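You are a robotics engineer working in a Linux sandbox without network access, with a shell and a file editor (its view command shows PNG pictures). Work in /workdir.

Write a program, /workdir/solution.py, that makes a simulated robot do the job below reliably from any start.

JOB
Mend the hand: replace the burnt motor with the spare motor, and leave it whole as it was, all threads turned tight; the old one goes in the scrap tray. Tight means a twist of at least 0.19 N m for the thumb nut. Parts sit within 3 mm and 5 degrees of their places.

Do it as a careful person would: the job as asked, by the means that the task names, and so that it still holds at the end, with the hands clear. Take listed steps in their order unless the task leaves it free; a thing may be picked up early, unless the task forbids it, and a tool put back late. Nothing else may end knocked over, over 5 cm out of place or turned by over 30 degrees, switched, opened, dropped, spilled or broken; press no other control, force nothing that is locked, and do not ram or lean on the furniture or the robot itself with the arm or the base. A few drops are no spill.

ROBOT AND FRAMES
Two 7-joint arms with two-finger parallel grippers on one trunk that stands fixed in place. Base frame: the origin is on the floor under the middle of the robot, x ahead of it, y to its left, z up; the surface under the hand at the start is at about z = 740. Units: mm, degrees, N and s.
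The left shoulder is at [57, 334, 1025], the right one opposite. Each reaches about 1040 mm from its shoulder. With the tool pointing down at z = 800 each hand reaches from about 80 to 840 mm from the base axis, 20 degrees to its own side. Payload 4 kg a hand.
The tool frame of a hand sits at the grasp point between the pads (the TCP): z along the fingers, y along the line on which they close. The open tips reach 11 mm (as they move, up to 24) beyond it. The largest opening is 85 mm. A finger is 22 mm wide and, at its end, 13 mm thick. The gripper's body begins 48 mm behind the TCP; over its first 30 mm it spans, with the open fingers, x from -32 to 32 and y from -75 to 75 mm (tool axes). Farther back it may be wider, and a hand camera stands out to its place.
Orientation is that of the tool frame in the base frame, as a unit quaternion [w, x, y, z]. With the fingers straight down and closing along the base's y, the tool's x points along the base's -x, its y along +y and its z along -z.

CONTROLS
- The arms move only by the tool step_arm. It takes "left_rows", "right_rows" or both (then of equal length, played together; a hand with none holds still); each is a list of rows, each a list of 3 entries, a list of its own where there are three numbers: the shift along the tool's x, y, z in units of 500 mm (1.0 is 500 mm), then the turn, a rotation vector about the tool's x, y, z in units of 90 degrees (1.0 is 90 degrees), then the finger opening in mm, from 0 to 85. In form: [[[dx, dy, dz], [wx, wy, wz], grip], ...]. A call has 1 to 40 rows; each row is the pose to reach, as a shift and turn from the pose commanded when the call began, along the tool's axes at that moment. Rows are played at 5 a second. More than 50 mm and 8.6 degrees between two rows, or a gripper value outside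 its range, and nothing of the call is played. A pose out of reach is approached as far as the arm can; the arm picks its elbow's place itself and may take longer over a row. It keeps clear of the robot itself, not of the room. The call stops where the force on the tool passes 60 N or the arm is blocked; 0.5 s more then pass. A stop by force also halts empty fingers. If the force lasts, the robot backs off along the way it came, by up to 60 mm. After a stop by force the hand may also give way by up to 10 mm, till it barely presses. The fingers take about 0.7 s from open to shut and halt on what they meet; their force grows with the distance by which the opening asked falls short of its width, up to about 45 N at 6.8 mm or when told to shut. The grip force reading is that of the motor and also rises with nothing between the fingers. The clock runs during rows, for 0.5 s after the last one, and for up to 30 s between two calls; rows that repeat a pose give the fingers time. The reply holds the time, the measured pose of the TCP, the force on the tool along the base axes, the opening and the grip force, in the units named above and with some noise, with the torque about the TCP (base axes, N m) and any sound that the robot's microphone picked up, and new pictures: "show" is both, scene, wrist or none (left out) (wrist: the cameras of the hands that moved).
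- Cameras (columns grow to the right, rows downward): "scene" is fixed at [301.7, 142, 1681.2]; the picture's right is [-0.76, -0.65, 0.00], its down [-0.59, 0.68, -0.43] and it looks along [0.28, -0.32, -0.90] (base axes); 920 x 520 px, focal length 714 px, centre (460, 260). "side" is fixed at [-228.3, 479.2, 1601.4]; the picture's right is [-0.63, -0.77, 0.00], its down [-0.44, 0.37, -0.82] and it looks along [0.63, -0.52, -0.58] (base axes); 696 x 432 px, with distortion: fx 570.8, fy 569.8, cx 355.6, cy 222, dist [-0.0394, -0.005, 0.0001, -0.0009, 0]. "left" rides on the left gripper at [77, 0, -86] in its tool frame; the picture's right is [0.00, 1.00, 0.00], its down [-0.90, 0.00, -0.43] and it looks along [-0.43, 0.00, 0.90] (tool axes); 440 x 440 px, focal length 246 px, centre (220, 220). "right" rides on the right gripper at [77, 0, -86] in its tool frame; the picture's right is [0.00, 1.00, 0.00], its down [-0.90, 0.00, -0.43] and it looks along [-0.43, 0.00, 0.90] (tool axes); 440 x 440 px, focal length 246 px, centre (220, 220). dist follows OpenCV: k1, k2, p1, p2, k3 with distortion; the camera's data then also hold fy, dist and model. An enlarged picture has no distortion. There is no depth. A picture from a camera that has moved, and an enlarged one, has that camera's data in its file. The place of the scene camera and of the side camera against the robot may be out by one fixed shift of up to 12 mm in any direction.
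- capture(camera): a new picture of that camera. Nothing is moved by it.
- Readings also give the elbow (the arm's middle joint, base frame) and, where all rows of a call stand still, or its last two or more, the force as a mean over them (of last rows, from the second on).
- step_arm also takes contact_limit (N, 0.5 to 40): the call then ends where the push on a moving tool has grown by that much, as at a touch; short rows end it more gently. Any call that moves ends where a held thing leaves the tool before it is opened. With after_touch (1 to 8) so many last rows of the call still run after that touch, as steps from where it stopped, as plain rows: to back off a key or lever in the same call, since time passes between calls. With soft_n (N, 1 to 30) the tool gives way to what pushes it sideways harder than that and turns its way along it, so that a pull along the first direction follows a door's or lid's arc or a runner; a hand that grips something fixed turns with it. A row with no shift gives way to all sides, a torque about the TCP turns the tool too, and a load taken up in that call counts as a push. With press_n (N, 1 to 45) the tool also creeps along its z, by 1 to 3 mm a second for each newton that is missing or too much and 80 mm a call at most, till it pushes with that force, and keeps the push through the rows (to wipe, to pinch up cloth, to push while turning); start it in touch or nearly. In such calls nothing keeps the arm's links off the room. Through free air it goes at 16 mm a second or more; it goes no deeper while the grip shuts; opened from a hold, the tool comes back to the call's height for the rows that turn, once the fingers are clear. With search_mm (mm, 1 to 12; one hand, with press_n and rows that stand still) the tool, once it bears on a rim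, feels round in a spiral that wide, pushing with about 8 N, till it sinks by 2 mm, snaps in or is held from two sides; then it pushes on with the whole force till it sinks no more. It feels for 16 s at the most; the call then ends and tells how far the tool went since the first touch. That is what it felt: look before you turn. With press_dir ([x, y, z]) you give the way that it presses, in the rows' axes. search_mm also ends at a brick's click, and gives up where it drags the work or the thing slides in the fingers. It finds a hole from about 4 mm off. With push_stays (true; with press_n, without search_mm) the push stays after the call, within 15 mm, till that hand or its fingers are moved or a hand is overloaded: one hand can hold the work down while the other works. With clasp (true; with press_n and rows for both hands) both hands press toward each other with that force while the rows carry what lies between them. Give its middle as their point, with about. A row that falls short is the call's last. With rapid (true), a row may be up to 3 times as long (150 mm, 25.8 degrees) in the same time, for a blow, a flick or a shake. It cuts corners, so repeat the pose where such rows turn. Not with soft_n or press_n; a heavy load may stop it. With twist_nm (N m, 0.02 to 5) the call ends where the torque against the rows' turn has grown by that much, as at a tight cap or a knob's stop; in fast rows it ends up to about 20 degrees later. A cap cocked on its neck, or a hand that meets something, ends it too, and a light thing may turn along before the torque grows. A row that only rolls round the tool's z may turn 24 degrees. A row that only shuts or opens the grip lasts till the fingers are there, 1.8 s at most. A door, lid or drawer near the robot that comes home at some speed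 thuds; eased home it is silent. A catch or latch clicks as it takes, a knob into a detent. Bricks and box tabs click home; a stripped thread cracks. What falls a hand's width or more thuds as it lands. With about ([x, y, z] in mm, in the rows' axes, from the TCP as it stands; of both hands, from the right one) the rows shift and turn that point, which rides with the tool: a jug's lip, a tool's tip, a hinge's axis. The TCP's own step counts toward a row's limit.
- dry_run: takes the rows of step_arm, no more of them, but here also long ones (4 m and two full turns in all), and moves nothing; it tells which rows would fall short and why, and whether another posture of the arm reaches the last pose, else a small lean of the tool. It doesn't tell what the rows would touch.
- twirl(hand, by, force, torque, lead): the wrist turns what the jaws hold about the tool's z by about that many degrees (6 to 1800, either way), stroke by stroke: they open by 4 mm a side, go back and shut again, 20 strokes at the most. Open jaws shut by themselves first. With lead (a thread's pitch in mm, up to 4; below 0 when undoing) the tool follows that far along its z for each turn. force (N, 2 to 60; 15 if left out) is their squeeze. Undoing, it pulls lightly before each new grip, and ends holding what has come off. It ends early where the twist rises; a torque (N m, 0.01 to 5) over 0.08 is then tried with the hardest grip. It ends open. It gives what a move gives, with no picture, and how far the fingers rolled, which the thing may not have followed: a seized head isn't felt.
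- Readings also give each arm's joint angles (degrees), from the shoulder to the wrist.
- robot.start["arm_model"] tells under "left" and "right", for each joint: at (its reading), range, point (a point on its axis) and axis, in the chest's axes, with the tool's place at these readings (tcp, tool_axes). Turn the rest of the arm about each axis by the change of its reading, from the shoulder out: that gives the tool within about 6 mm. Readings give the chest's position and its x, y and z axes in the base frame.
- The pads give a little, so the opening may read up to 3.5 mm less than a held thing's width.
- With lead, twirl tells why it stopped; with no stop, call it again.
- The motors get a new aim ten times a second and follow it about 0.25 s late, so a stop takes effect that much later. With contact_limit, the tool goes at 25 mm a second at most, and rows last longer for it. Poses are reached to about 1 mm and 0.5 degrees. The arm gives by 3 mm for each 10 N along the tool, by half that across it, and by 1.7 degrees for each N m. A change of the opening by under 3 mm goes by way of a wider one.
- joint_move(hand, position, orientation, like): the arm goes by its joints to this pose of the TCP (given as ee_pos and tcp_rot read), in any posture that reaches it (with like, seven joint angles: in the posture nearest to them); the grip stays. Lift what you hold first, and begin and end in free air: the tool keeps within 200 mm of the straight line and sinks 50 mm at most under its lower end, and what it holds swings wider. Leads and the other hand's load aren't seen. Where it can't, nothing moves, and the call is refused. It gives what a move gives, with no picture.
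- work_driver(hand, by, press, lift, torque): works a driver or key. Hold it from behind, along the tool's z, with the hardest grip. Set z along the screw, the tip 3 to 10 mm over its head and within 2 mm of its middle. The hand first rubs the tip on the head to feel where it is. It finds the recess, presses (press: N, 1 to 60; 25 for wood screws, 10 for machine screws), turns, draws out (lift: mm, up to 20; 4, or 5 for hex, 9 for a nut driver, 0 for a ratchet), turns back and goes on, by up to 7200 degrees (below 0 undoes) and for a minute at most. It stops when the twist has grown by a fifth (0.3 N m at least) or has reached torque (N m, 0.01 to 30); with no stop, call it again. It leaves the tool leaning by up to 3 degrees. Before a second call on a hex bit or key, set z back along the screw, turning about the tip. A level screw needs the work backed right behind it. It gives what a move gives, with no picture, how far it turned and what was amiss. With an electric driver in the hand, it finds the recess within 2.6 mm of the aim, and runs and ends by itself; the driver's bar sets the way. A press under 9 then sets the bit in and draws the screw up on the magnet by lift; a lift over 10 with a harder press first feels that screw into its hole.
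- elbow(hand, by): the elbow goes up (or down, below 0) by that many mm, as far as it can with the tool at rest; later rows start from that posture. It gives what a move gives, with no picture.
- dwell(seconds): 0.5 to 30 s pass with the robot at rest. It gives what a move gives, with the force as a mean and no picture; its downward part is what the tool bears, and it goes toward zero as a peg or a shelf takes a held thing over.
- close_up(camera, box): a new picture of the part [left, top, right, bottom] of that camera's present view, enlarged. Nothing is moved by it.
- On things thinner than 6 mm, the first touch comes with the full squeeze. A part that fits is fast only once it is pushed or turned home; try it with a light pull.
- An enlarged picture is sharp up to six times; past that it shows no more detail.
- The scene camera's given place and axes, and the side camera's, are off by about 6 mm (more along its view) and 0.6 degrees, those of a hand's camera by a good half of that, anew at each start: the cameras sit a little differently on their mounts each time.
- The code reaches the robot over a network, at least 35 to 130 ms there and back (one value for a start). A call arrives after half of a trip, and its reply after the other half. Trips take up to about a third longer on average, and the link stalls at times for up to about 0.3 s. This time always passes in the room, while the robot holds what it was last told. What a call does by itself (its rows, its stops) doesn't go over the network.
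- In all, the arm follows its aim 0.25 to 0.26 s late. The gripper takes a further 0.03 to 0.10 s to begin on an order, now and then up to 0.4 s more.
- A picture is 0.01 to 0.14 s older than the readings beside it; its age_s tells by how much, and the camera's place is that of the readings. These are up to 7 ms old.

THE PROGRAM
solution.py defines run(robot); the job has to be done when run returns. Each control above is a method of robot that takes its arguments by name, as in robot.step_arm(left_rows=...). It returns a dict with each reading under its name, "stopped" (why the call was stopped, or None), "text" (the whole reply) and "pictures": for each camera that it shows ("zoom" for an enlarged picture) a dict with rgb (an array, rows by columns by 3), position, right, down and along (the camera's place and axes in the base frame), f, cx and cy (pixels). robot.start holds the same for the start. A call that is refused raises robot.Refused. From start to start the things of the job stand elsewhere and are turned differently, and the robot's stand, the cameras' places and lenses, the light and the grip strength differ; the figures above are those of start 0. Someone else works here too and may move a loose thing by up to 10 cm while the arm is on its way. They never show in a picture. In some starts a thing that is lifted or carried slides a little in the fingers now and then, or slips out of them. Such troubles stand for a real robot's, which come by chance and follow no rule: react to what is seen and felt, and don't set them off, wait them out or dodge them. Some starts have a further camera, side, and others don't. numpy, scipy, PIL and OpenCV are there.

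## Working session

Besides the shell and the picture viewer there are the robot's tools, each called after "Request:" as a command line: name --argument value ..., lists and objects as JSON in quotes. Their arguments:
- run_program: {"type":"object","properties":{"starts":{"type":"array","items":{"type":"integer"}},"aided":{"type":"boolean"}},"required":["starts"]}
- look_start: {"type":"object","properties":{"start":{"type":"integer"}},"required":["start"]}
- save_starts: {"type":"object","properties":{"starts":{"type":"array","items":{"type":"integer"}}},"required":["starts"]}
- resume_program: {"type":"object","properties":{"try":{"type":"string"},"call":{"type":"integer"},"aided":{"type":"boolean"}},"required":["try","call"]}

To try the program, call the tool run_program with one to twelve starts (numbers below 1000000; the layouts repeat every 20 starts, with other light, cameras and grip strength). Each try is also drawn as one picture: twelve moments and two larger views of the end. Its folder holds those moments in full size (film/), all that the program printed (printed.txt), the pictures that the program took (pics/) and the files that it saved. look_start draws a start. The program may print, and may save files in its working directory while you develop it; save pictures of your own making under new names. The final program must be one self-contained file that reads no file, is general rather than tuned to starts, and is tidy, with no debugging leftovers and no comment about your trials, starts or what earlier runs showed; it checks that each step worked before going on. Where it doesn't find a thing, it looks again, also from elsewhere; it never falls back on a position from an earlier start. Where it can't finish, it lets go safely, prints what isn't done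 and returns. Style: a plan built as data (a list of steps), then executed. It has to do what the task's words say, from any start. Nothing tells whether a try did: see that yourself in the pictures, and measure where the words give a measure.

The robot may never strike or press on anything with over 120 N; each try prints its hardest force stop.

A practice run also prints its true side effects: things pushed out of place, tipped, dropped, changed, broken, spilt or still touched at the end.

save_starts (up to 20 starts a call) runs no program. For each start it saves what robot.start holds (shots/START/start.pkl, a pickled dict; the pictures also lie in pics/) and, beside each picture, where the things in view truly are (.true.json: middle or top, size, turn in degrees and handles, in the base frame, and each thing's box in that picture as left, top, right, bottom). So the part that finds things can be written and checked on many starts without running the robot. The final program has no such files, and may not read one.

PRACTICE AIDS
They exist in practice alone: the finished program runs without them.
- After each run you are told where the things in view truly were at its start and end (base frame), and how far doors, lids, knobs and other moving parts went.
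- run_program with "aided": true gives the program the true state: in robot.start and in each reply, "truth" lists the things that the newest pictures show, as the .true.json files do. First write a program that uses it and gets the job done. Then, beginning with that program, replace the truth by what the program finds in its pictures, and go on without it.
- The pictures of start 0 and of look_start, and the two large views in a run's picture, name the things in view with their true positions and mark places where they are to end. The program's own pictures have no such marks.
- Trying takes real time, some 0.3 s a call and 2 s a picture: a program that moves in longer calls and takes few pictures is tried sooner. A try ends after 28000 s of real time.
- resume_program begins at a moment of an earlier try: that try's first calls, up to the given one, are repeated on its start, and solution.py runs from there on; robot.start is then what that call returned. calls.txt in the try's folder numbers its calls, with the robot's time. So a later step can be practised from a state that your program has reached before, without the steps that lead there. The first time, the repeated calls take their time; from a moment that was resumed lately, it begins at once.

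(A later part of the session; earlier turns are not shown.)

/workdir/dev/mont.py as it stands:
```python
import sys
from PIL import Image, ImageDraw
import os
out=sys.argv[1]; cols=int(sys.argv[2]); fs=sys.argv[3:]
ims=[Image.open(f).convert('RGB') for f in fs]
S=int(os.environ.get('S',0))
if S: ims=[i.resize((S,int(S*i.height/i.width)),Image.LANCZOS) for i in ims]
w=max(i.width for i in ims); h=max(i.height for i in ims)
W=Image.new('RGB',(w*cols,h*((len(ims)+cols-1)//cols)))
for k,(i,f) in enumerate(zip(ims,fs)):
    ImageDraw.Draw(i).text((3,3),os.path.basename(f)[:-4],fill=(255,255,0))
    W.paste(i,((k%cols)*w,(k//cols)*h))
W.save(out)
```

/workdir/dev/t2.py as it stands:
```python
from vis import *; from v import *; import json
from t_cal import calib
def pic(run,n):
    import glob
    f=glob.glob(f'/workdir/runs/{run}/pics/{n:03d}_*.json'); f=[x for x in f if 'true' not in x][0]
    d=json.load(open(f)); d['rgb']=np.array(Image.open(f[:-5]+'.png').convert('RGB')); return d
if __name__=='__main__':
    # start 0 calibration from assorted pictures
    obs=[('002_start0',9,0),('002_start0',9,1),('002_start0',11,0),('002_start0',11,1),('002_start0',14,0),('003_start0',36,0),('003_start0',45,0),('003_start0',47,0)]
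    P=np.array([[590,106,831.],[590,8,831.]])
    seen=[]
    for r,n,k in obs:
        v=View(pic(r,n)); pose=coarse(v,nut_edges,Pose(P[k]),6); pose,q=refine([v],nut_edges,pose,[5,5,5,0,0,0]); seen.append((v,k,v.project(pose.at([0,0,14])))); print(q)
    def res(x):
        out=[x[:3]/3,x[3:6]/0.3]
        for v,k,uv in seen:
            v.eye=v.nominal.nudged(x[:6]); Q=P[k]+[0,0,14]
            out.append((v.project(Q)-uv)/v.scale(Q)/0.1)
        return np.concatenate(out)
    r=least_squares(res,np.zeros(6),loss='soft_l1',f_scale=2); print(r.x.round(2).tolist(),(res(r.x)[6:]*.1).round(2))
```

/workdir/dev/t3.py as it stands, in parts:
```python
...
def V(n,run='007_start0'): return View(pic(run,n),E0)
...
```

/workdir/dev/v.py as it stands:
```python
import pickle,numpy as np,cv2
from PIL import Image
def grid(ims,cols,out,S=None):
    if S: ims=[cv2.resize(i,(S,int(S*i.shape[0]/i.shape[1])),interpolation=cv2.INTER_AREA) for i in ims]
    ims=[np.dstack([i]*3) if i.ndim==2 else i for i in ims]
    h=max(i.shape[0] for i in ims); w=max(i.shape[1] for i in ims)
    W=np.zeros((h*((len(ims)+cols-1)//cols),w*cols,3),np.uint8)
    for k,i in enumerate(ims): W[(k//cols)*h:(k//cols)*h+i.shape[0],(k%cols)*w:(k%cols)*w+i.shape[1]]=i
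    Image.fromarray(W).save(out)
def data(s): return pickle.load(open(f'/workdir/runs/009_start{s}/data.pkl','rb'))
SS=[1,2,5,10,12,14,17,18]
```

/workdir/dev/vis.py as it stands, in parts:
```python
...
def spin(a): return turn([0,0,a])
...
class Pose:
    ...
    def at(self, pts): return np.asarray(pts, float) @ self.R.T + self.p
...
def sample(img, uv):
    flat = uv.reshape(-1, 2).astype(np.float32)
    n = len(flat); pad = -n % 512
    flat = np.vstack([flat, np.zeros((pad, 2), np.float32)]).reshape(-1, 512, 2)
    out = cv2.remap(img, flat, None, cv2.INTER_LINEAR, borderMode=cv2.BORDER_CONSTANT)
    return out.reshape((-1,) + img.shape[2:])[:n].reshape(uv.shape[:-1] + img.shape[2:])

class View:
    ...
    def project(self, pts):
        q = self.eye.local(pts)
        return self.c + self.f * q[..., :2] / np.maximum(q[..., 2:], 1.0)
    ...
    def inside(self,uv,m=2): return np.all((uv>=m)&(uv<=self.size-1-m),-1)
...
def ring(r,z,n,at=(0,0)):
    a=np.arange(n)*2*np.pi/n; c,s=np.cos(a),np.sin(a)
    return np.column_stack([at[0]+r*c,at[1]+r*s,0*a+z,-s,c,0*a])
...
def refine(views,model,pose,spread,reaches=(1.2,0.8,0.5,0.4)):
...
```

View /tmp/a.png

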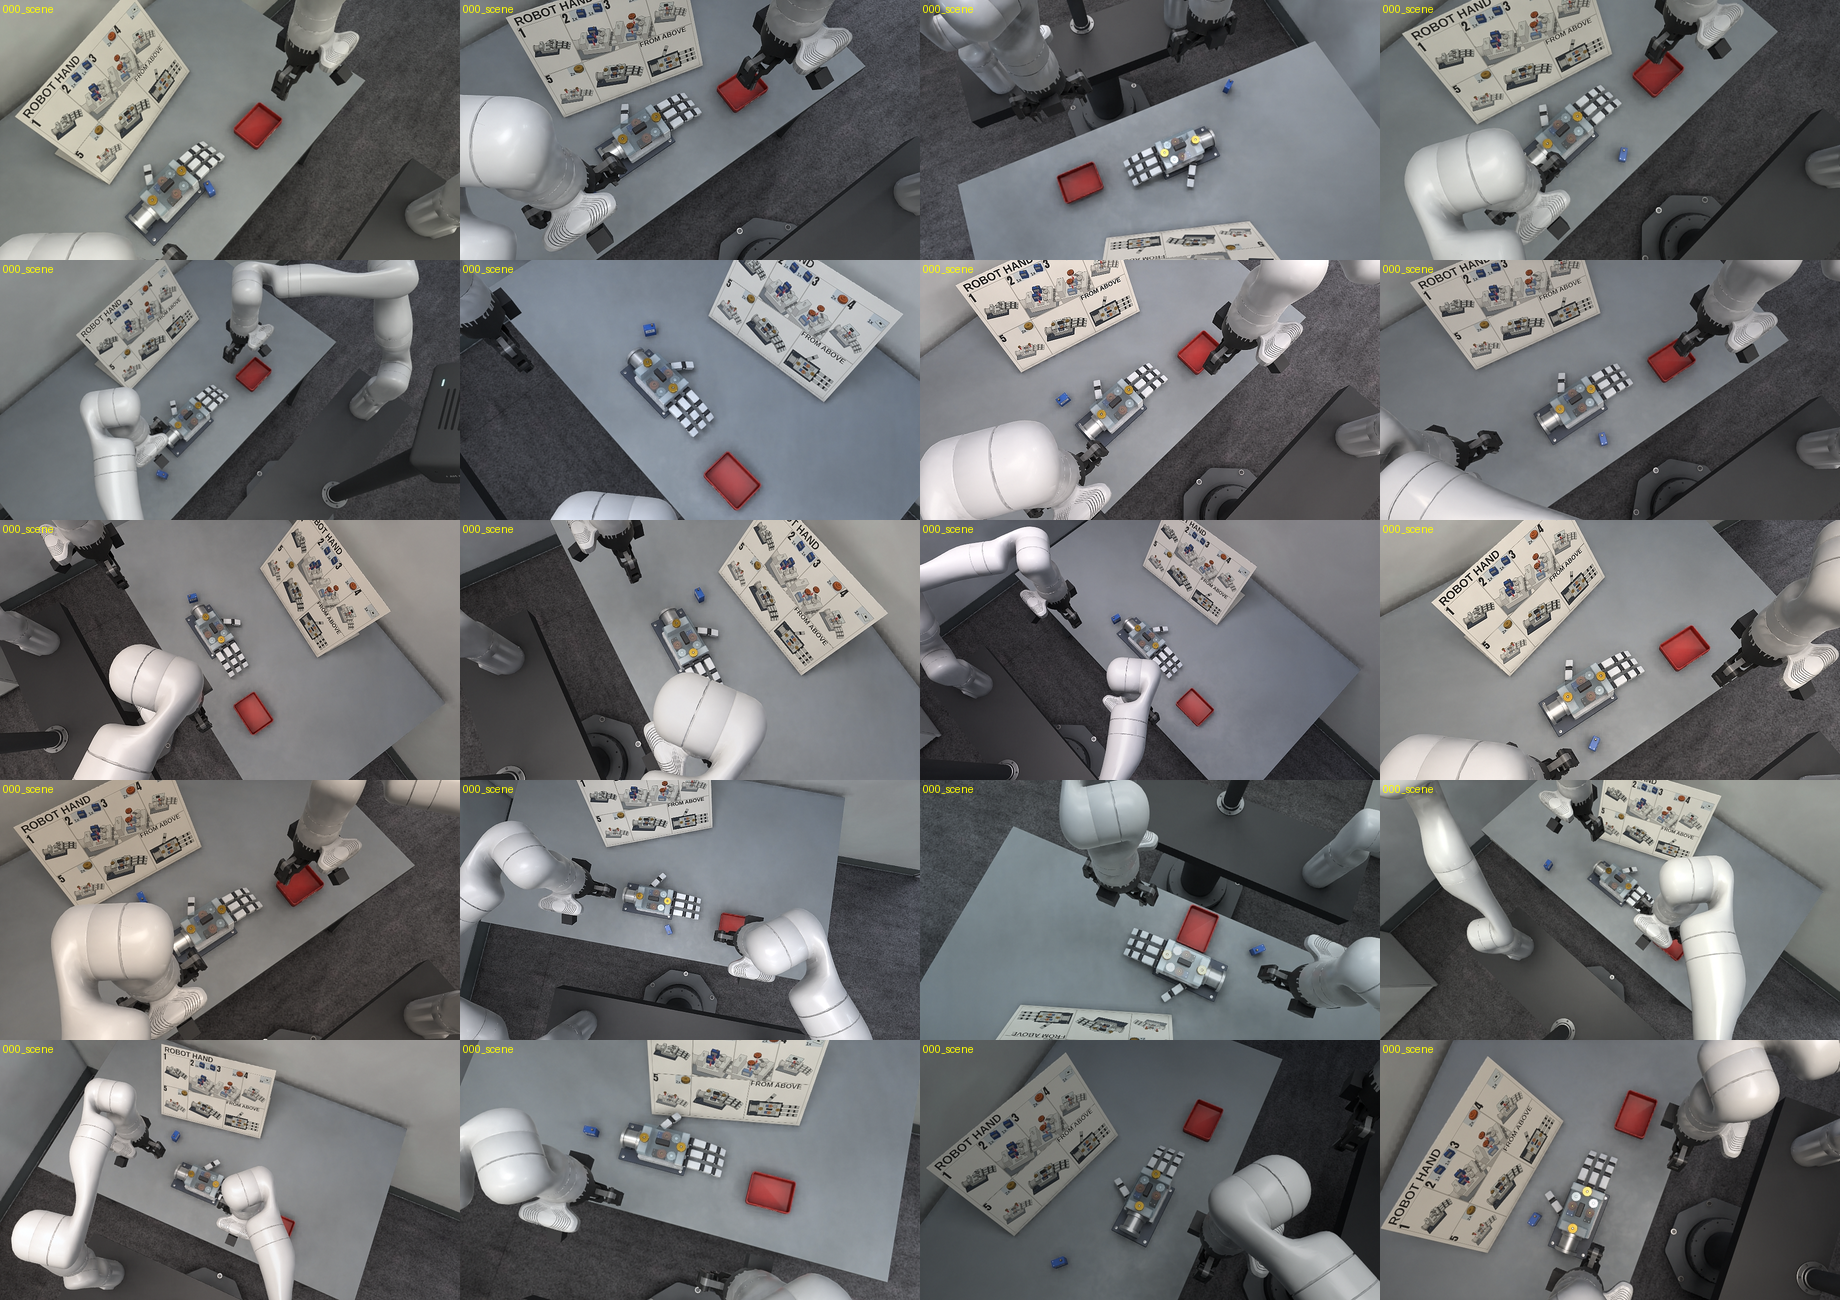

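```bash
cd /workdir; S=330 python3 dev/mont.py /tmp/b.png 6 runs/007_start0/pics/{055,058,108,111,114,118,121,127,131,135,136,139,141,147,150,154,158,160,175,176,178,180,181,187}_zoom.png
```

```text
(no output)
```

View /tmp/b.png

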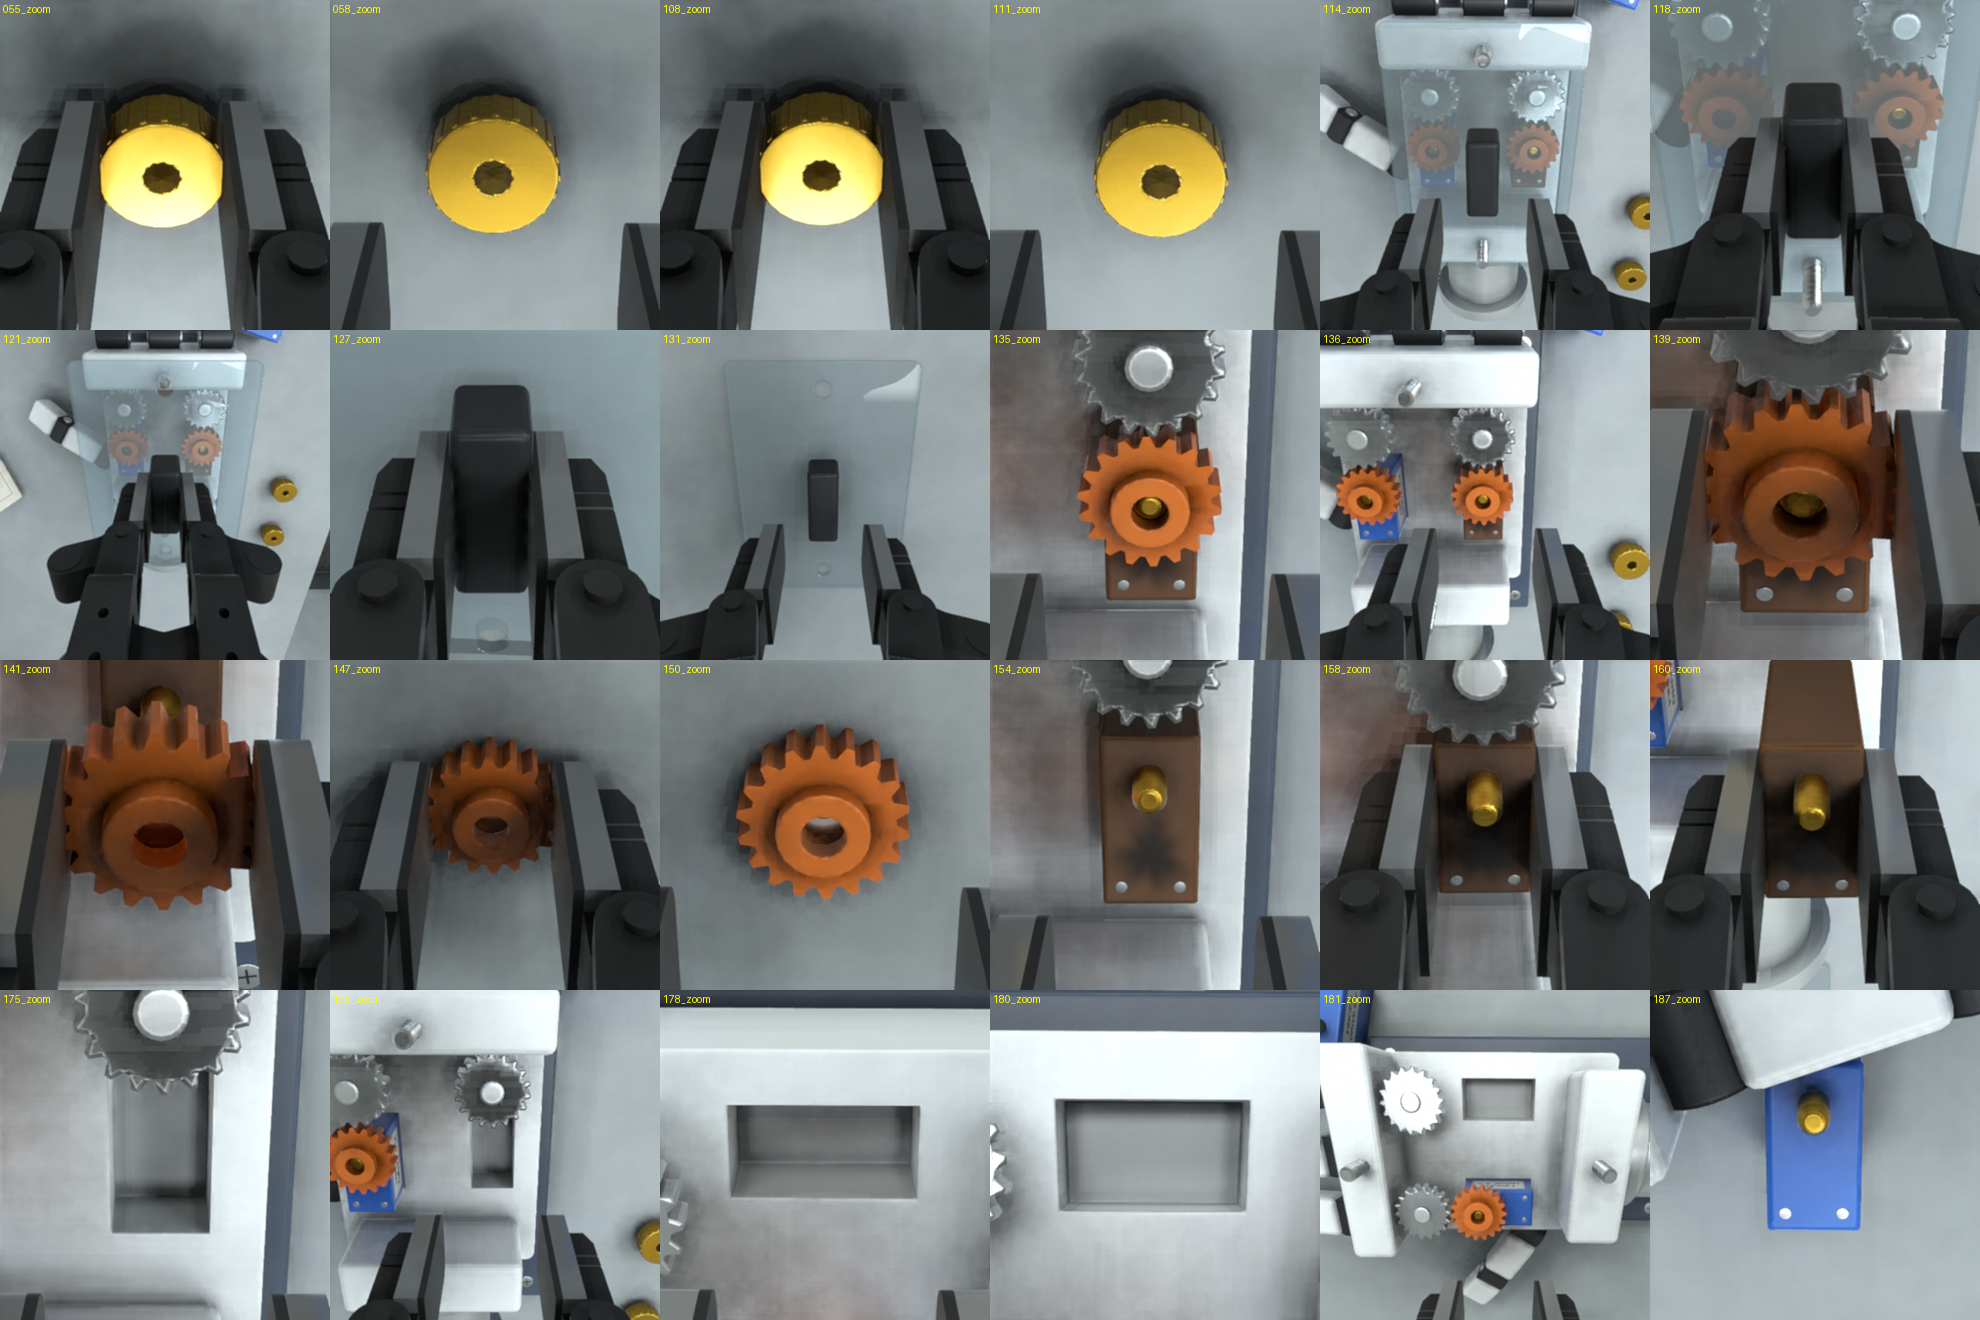

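```bash
cd /workdir/dev; head -c 900 ../runs/007_start0/calls.txt; python3 - <<'E'
from v import *
ims=[]
for s in SS:
    d=data(s)
    print(s,[ (t,np.round(p['position']).tolist()) for t,p in d['pics'] if t in('over','full')], {k:(v.get('centre'),v.get('yaw')) for k,v in d['truth'].items() if 'leaf' in k})
    ims+=[p['rgb'] for t,p in d['pics'] if t in('over','full')]
grid(ims,6,'/tmp/a.png',320)
E
```

```text
1 2.8 s step_arm
2 5.8 s step_arm
3 7.4 s step_arm
4 8.4 s step_arm
5 10.2 s step_arm
6 11.4 s step_arm
7 16.7 s step_arm
8 17.7 s step_arm
9 23.0 s step_arm
10 24.0 s step_arm
11 29.2 s step_arm
12 30.3 s step_arm
13 35.5 s step_arm
14 36.5 s step_arm
15 41.7 s step_arm
16 43.6 s step_arm
17 49.0 s step_arm
18 50.1 s step_arm
19 55.3 s step_arm
20 57.1 s step_arm
21 62.5 s step_arm
22 63.5 s step_arm
23 68.8 s step_arm
24 69.9 s step_arm
25 75.3 s step_arm
26 76.4 s step_arm
27 81.7 s step_arm
28 83.4 s step_arm
29 84.7 s step_arm
30 89.9 s step_arm
31 90.9 s step_arm
32 96.1 s step_arm
33 97.7 s step_arm
34 99.4 s step_arm
35 100.2 s step_arm
36 103.8 s step_arm
37 105.4 s step_arm
38 107.2 s step_arm
39 107.2 s close_up
40 108.3 s step_arm
41 109.1 s step_arm
42 109.2 s close_up
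43 110.6 s step_arm
44 115.2 s step_arm
45 116.4 s step_arm
46 117.4 s step_arm
47 118.2 s step_arm
48 120.1 [('over', [494.0, 180.0, 1186.0]), ('full', [616.0, 230.0, 981.0])] {'leaflet': ([818.0, 77.0, 873.0], -103.0)}
2 [('over', [444.0, 129.0, 1188.0]), ('full', [566.0, 179.0, 982.0])] {'leaflet': ([834.0, -15.0, 873.0], -107.0)}
5 [('over', [590.0, 180.0, 1184.0]), ('full', [716.0, 228.0, 981.0])] {'leaflet': ([1065.0, 41.0, 873.0], -85.0)}
10 [('over', [545.0, 28.0, 1186.0]), ('full', [667.0, 80.0, 981.0])] {'leaflet': ([994.0, 90.0, 873.0], -86.0)}
12 [('over', [495.0, 28.0, 1183.0]), ('full', [616.0, 80.0, 980.0])] {'leaflet': ([938.0, 79.0, 873.0], -92.0)}
14 [('over', [394.0, 78.0, 1188.0]), ('full', [516.0, 129.0, 980.0])] {'leaflet': ([788.0, -78.0, 873.0], -70.0)}
17 [('over', [545.0, 227.0, 1186.0]), ('full', [666.0, 280.0, 980.0])] {'leaflet': ([867.0, 85.0, 873.0], -80.0)}
18 [('over', [593.0, 129.0, 1185.0]), ('full', [716.0, 180.0, 980.0])] {'leaflet': ([1015.0, 136.0, 873.0], -105.0)}
```

View /tmp/a.png

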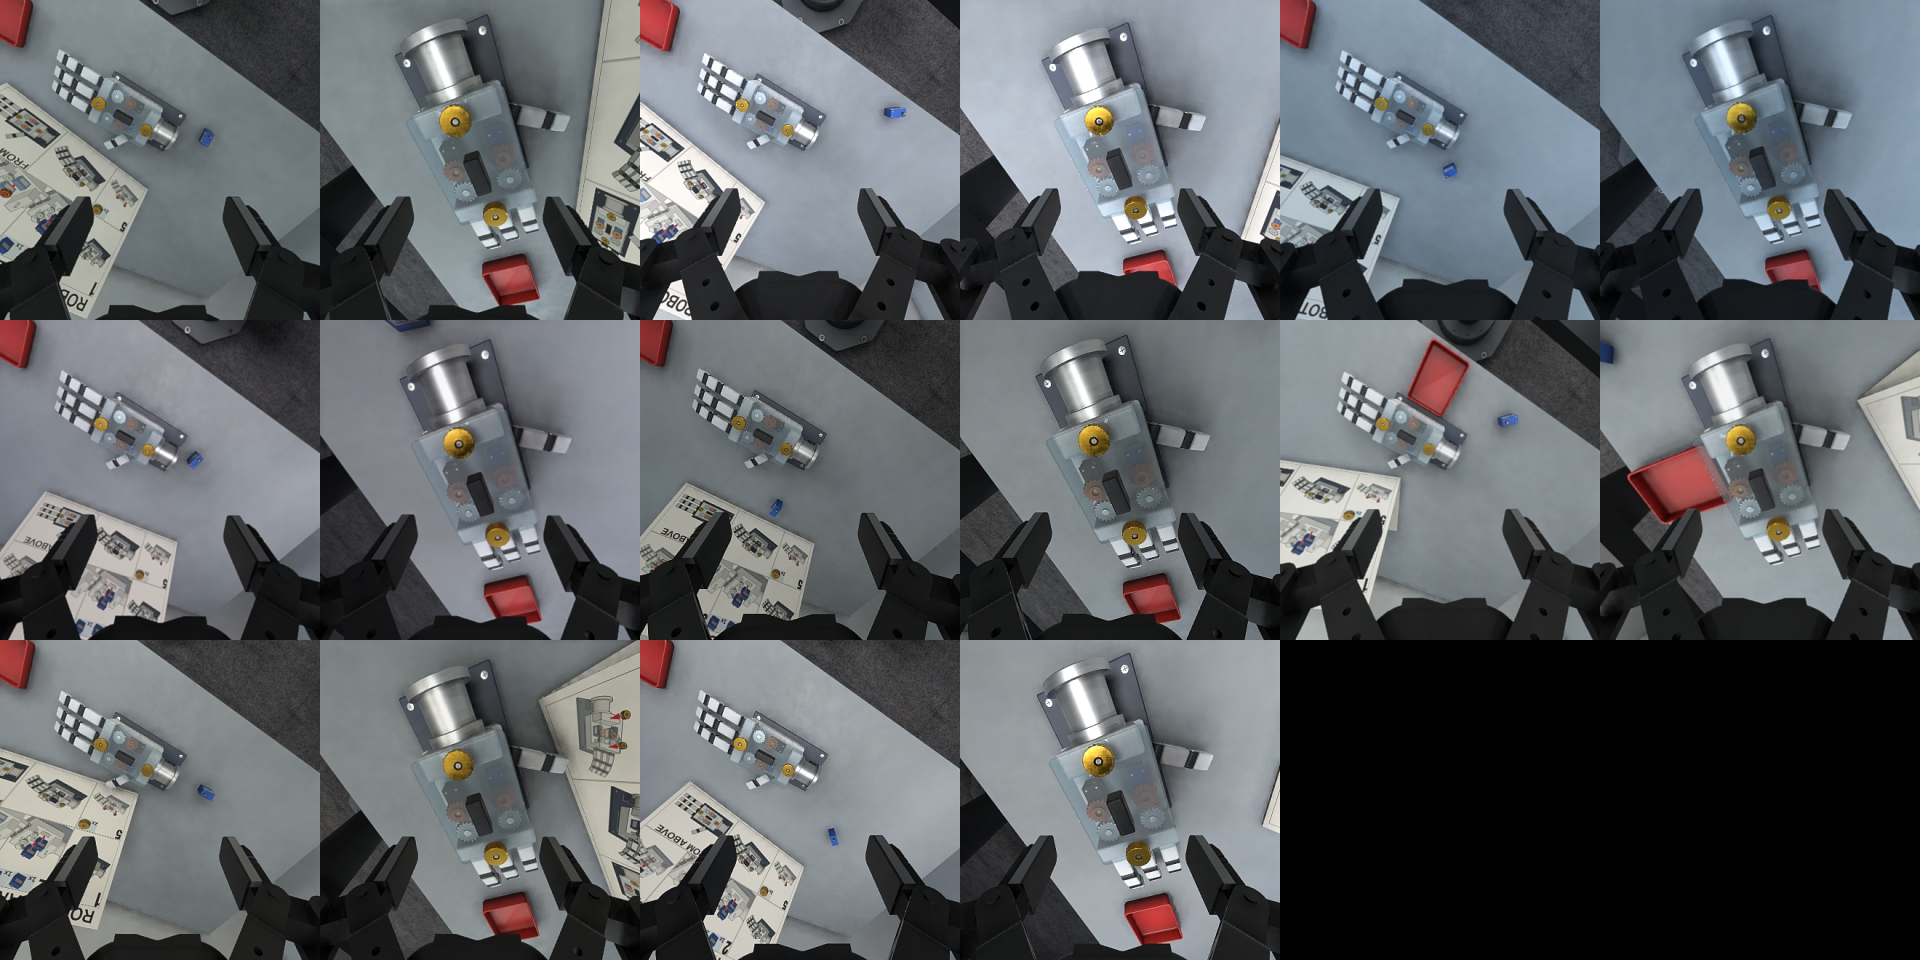

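```bash
cd /workdir/dev; cat > t_col.py <<'E'
from v import *; from vis import *
import json
def balanced(rgb):
    img=rgb.astype(np.float32); g=img.mean(2); sat=(img.max(2)-img.min(2))/(img.max(2)+1)
    m=(g>60)&(g<235)&(sat<0.33)
    ref=np.median(img[m],0) if m.sum()>500 else np.full(3,128.)
    return img/ref, ref
for s in SS:
    d=data(s); p=[p for t,p in d['pics'] if t=='over'][0]; v=View(p); img,ref=balanced(v.rgb)
    hsv=cv2.cvtColor((img/img.max()).astype(np.float32),cv2.COLOR_RGB2HSV); hsv[...,2]*=img.max()
    c=np.array(d['truth']['gear guard']['centre']); lf=d['truth']['leaflet']
    L=Pose([*lf['centre'][:2],740],spin(lf['yaw']))
    pts={'nut':[c[0],c[1]+49+7,845],'nut2':[c[0],c[1]-49+7,845],'spare':np.array(d['truth']['spare motor']['centre'])+[0,0,12],'card':L.at([-60,-94,6]),'card2':L.at([20,-94,6]),'tab':[c[0]-120,c[1]+100,740]}
    out=''
    for k,P in pts.items():
        u=v.project(np.array(P,float)).round().astype(int)
        if v.inside(u): x=hsv[u[1],u[0]]; out+=' %s %d %.2f %.2f'%(k,*x)
    print(s,ref,out)
E
python3 t_col.py; python3 - <<'E'
import sys; sys.path.insert(0,'/workdir/dev')
from t2 import *
from t3 import *
E
```

```text
1 [114. 123. 126.]  nut 39 0.77 1.08 nut2 38 0.74 1.28 spare 223 0.55 0.96 card 13 0.01 0.73 card2 46 0.00 0.79 tab 87 0.01 1.06
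2 [152. 161. 171.]  nut 38 0.75 1.09 nut2 39 0.61 1.29 spare 220 0.65 1.25 card 28 0.14 1.59 card2 29 0.14 1.45 tab 29 0.01 1.10
5 [119. 137. 154.]  nut 38 0.74 1.02 nut2 39 0.74 1.14 spare 220 0.65 1.07 card 31 0.14 1.41 card2 31 0.14 1.41 tab 25 0.03 1.11
10 [137. 140. 148.]  nut 38 0.69 1.09 nut2 40 0.70 1.35 spare 221 0.55 1.09 card 15 0.03 0.74 card2 27 0.02 0.79 tab 22 0.01 1.12
12 [107. 114. 117.]  nut 37 0.65 1.01 nut2 38 0.72 1.20 spare 352 0.08 1.02 card 29 0.12 0.92 card2 32 0.12 1.51 tab 35 0.02 1.13
14 [135. 143. 146.]  nut 39 0.75 1.03 nut2 39 0.68 1.16 spare 220 0.60 1.21 card 29 0.11 1.43 card2 27 0.10 1.46 tab 25 0.02 1.07
17 [128. 134. 135.]  nut 39 0.77 0.98 nut2 40 0.76 1.16 spare 220 0.67 1.09 card 30 0.10 1.35 card2 30 0.07 0.97 tab 45 0.01 1.05
18 [144. 150. 154.]  nut 39 0.75 1.12 nut2 40 0.75 1.30 spare 225 0.32 0.77 card 34 0.09 0.91 card2 27 0.10 1.46 tab 11 0.01 1.12
```

```bash
cd /workdir/dev; cat t3.py; cat ../runs/007_start0/printed.txt | cut -c1-260 | sed -n 18,60p
```

```text
from t2 import *
from scipy.optimize import minimize
E0=np.array([1.24,0.64,-2.33,-0.17,-0.1,-0.11])
def V(n,run='007_start0'): return View(pic(run,n),E0)
def opt(views,model,x0,names):
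    def f(x,blur):
        t=0
        for v in views:
            e=model(x,v.eye.p); uv,n=outline(v,e,Pose([0,0,0])); g=v.edge(uv,n,blur); t-=np.mean(g/(g+.2))
        return t
    x=np.array(x0,float)
    for blur in (5,2.5,1.2):
        x=minimize(f,x,args=(blur,),method='Nelder-Mead',options=dict(initial_simplex=np.vstack([x,x+np.eye(len(x))*blur*0.1]),xatol=0.01,fatol=1e-5,maxiter=2000)).x
    print({k:round(float(a),2) for k,a in zip(names.split(),x)},round(f(x,1.2)/len(views),2)); return x
def mv(e,x,y): e=e.copy(); e[:,0]+=x; e[:,1]+=y; return e
if __name__=='__main__':
    print('pocket'); opt([V(175),V(178),V(180)],lambda x,e:mv(rect(x[2],x[3],x[4]),x[0],x[1]),[566,64,10,18,786],'x y a b z')
    print('hub'); opt([V(135)],lambda x,e:np.vstack([ring(x[2],824,40,x[:2]),ring(x[3],824,30,x[:2])]),[566,55,6.7,3.2],'x y r rb')
    opt([V(150)],lambda x,e:np.vstack([ring(x[2],752,40,x[:2]),ring(x[3],752,30,x[:2])]),[470,260,6.7,3.2],'x y r rb')
    print('motor'); opt([V(154)],lambda x,e:mv(rect(x[2],x[3],812),x[0],x[1]),[566,64,9,17],'x y a b')
    opt([V(154)],lambda x,e:np.vstack([ring(x[0],812.3,12,(x[1],x[2])),ring(x[0],812.3,12,(x[3],x[2]))]),[1.2,560.5,77.5,571.5],'r x1 y x2')
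    opt([V(154),V(158)],lambda x,e:ring(x[0],x[3],16,(x[1],x[2])),[1.7,566,55,821],'r x y z')
    print('handle'); opt([V(114),V(9,'002_start0'),V(11,'002_start0'),V(16,'002_start0')],lambda x,e:mv(rect(x[2],x[3],x[4],inset=3),x[0],x[1]),[590,57,7,18,849],'x y a b z')
    opt([V(131)],lambda x,e:np.vstack([ring(x[0],744,16,(x[1],x[2])),ring(x[0],744,16,(x[1],x[3]))]),[3.75,600,251,349],'r x y1 y2')
    # gear teeth
    v=V(150); ims=[]
    for z in (746,747,748):
        g=np.arange(-15,15,0.075); P=np.stack(list(np.meshgrid(470+g,260.3+g))+[np.full((len(g),len(g)),z)],-1)
        im=sample(v.rgb,v.project(P)); 
        for r in (6.7,10,12.3): cv2.circle(im,(200,200),int(r/0.075),(0,255,0),1)
        ims.append(im)
    grid(ims,3,'/tmp/a.png')
put gear t 256.9 pos [470.0, 260.8, 766.0] e [0.0, 0.0, 0.0] [0.0, 0.0, 0.0] q7 94.5 F [-1.2, -0.4, 0.0] T [-0.02, 0.01, 0.02] w 24.0 44.5 ['row 6 : the force on the tool changed by as much as was asked; the com']
motor t 267.0 pos [565.3, 63.9, 822.6] e [-0.6, -0.1, 0.5] [0.0, 0.2, -0.1] q7 71.5 F [0.3, -0.1, -0.8] T [-0.01, 0.0, 0.01] w 27.9 0.0 []
motor held t 268.0 pos [565.4, 63.9, 822.9] e [-0.5, -0.1, 0.8] [-0.0, -0.0, -0.1] q7 71.5 F [0.11, 0.51, 0.24] T [-0.03, 0.01, 0.01] w 18.2 45.0 []
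motor up t 272.7 pos [566.0, 63.3, 880.1] e [0.0, -0.6, 0.1] [-0.0, -0.0, -0.1] q7 70.2 F [0.1, 0.0, -1.1] T [-0.01, -0.02, -0.02] w 18.2 44.9 []
over tray t 275.9 pos [539.9, -242.0, 909.6] e [-0.1, -1.7, -0.3] [0.2, 0.2, 0.0] q7 8.4 F [-0.4, 0.4, -0.6] T [0.01, 0.03, -0.01] w 18.2 45.2 []
{'stopped': None, 'text': 'left hand would fall short: row 1 (row 1: joint 4 at its end (1 is at the shoulder); short by 205.0 mm and 0.0 degrees; no clear posture reaches the last pose from here)', 'left hand would fall short': 'row 1 (row 1: joint 4 at its e
{'stopped': None, 'text': 'every row is in reach', 'every row is in reach': '', 'truth': [{'name': 'finger motor', 'centre': [614.0, 64.0, 798.0], 'size': [34.0, 18.0, 48.0], 'yaw': -90.0, 'tilt': 0, 'foot_top_z': [774.0, 821.0]}, {'name': 'spare motor', 'cent
in tray t 280.3 pos [539.3, -239.0, 795.3] e [0.0, 0.0, 0.0] [0.0, 0.0, 0.0] q7 11.3 F [0.0, -0.7, 0.1] T [0.0, -0.02, 0.02] w 18.2 44.5 ['row 9 : the force on the tool changed by as much as was asked; the com']
[('finger motor', [614.0, 64.0, 798.0], -90.0, 0), ('spare motor', [526.0, -18.0, 764.0], -18.0, 0), ('drive gear', [470.0, 260.0, 746.0], -90.0, 0), ('drive gear', [614.0, 55.0, 818.0], -90.0, 0), ('gear guard', [600.0, 300.0, 751.0], -90.0, 0), ('thumb nut',
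```

```bash
cd /workdir/dev; python3 - <<'E'
from t3 import *
v=V(150)
pose,q=refine([v],lambda e:np.vstack([ring(6.9,12,40),ring(3.3,12,24)]),Pose([470,260.3,740]),[3,3,0,0,0,0]); print(pose.p,q)
ims=[]
for z in (7,8):
    a=np.arange(720)*np.pi/360; r=np.arange(8,14,0.05)
    P=pose.at(np.stack([r[:,None]*np.cos(a),r[:,None]*np.sin(a),0*r[:,None]*a+z],-1))
    im=sample(v.rgb,v.project(P)); ims.append(cv2.resize(im,None,fx=2,fy=2))
    sig=im[(r>11.2)&(r<12.2)].astype(float); sig=(sig[...,0]-sig[...,2]).mean(0); F=np.fft.rfft(sig-sig.mean()); k=np.argmax(abs(F[8:]))+8; print(k,-np.degrees(np.angle(F[k]))/k)
grid(ims,1,'/tmp/a.png')
E
```

```text
[469.67043333 260.15643489 739.99999996] 0.984375
18 -7.498464829496752
18 -7.429306109279608
```

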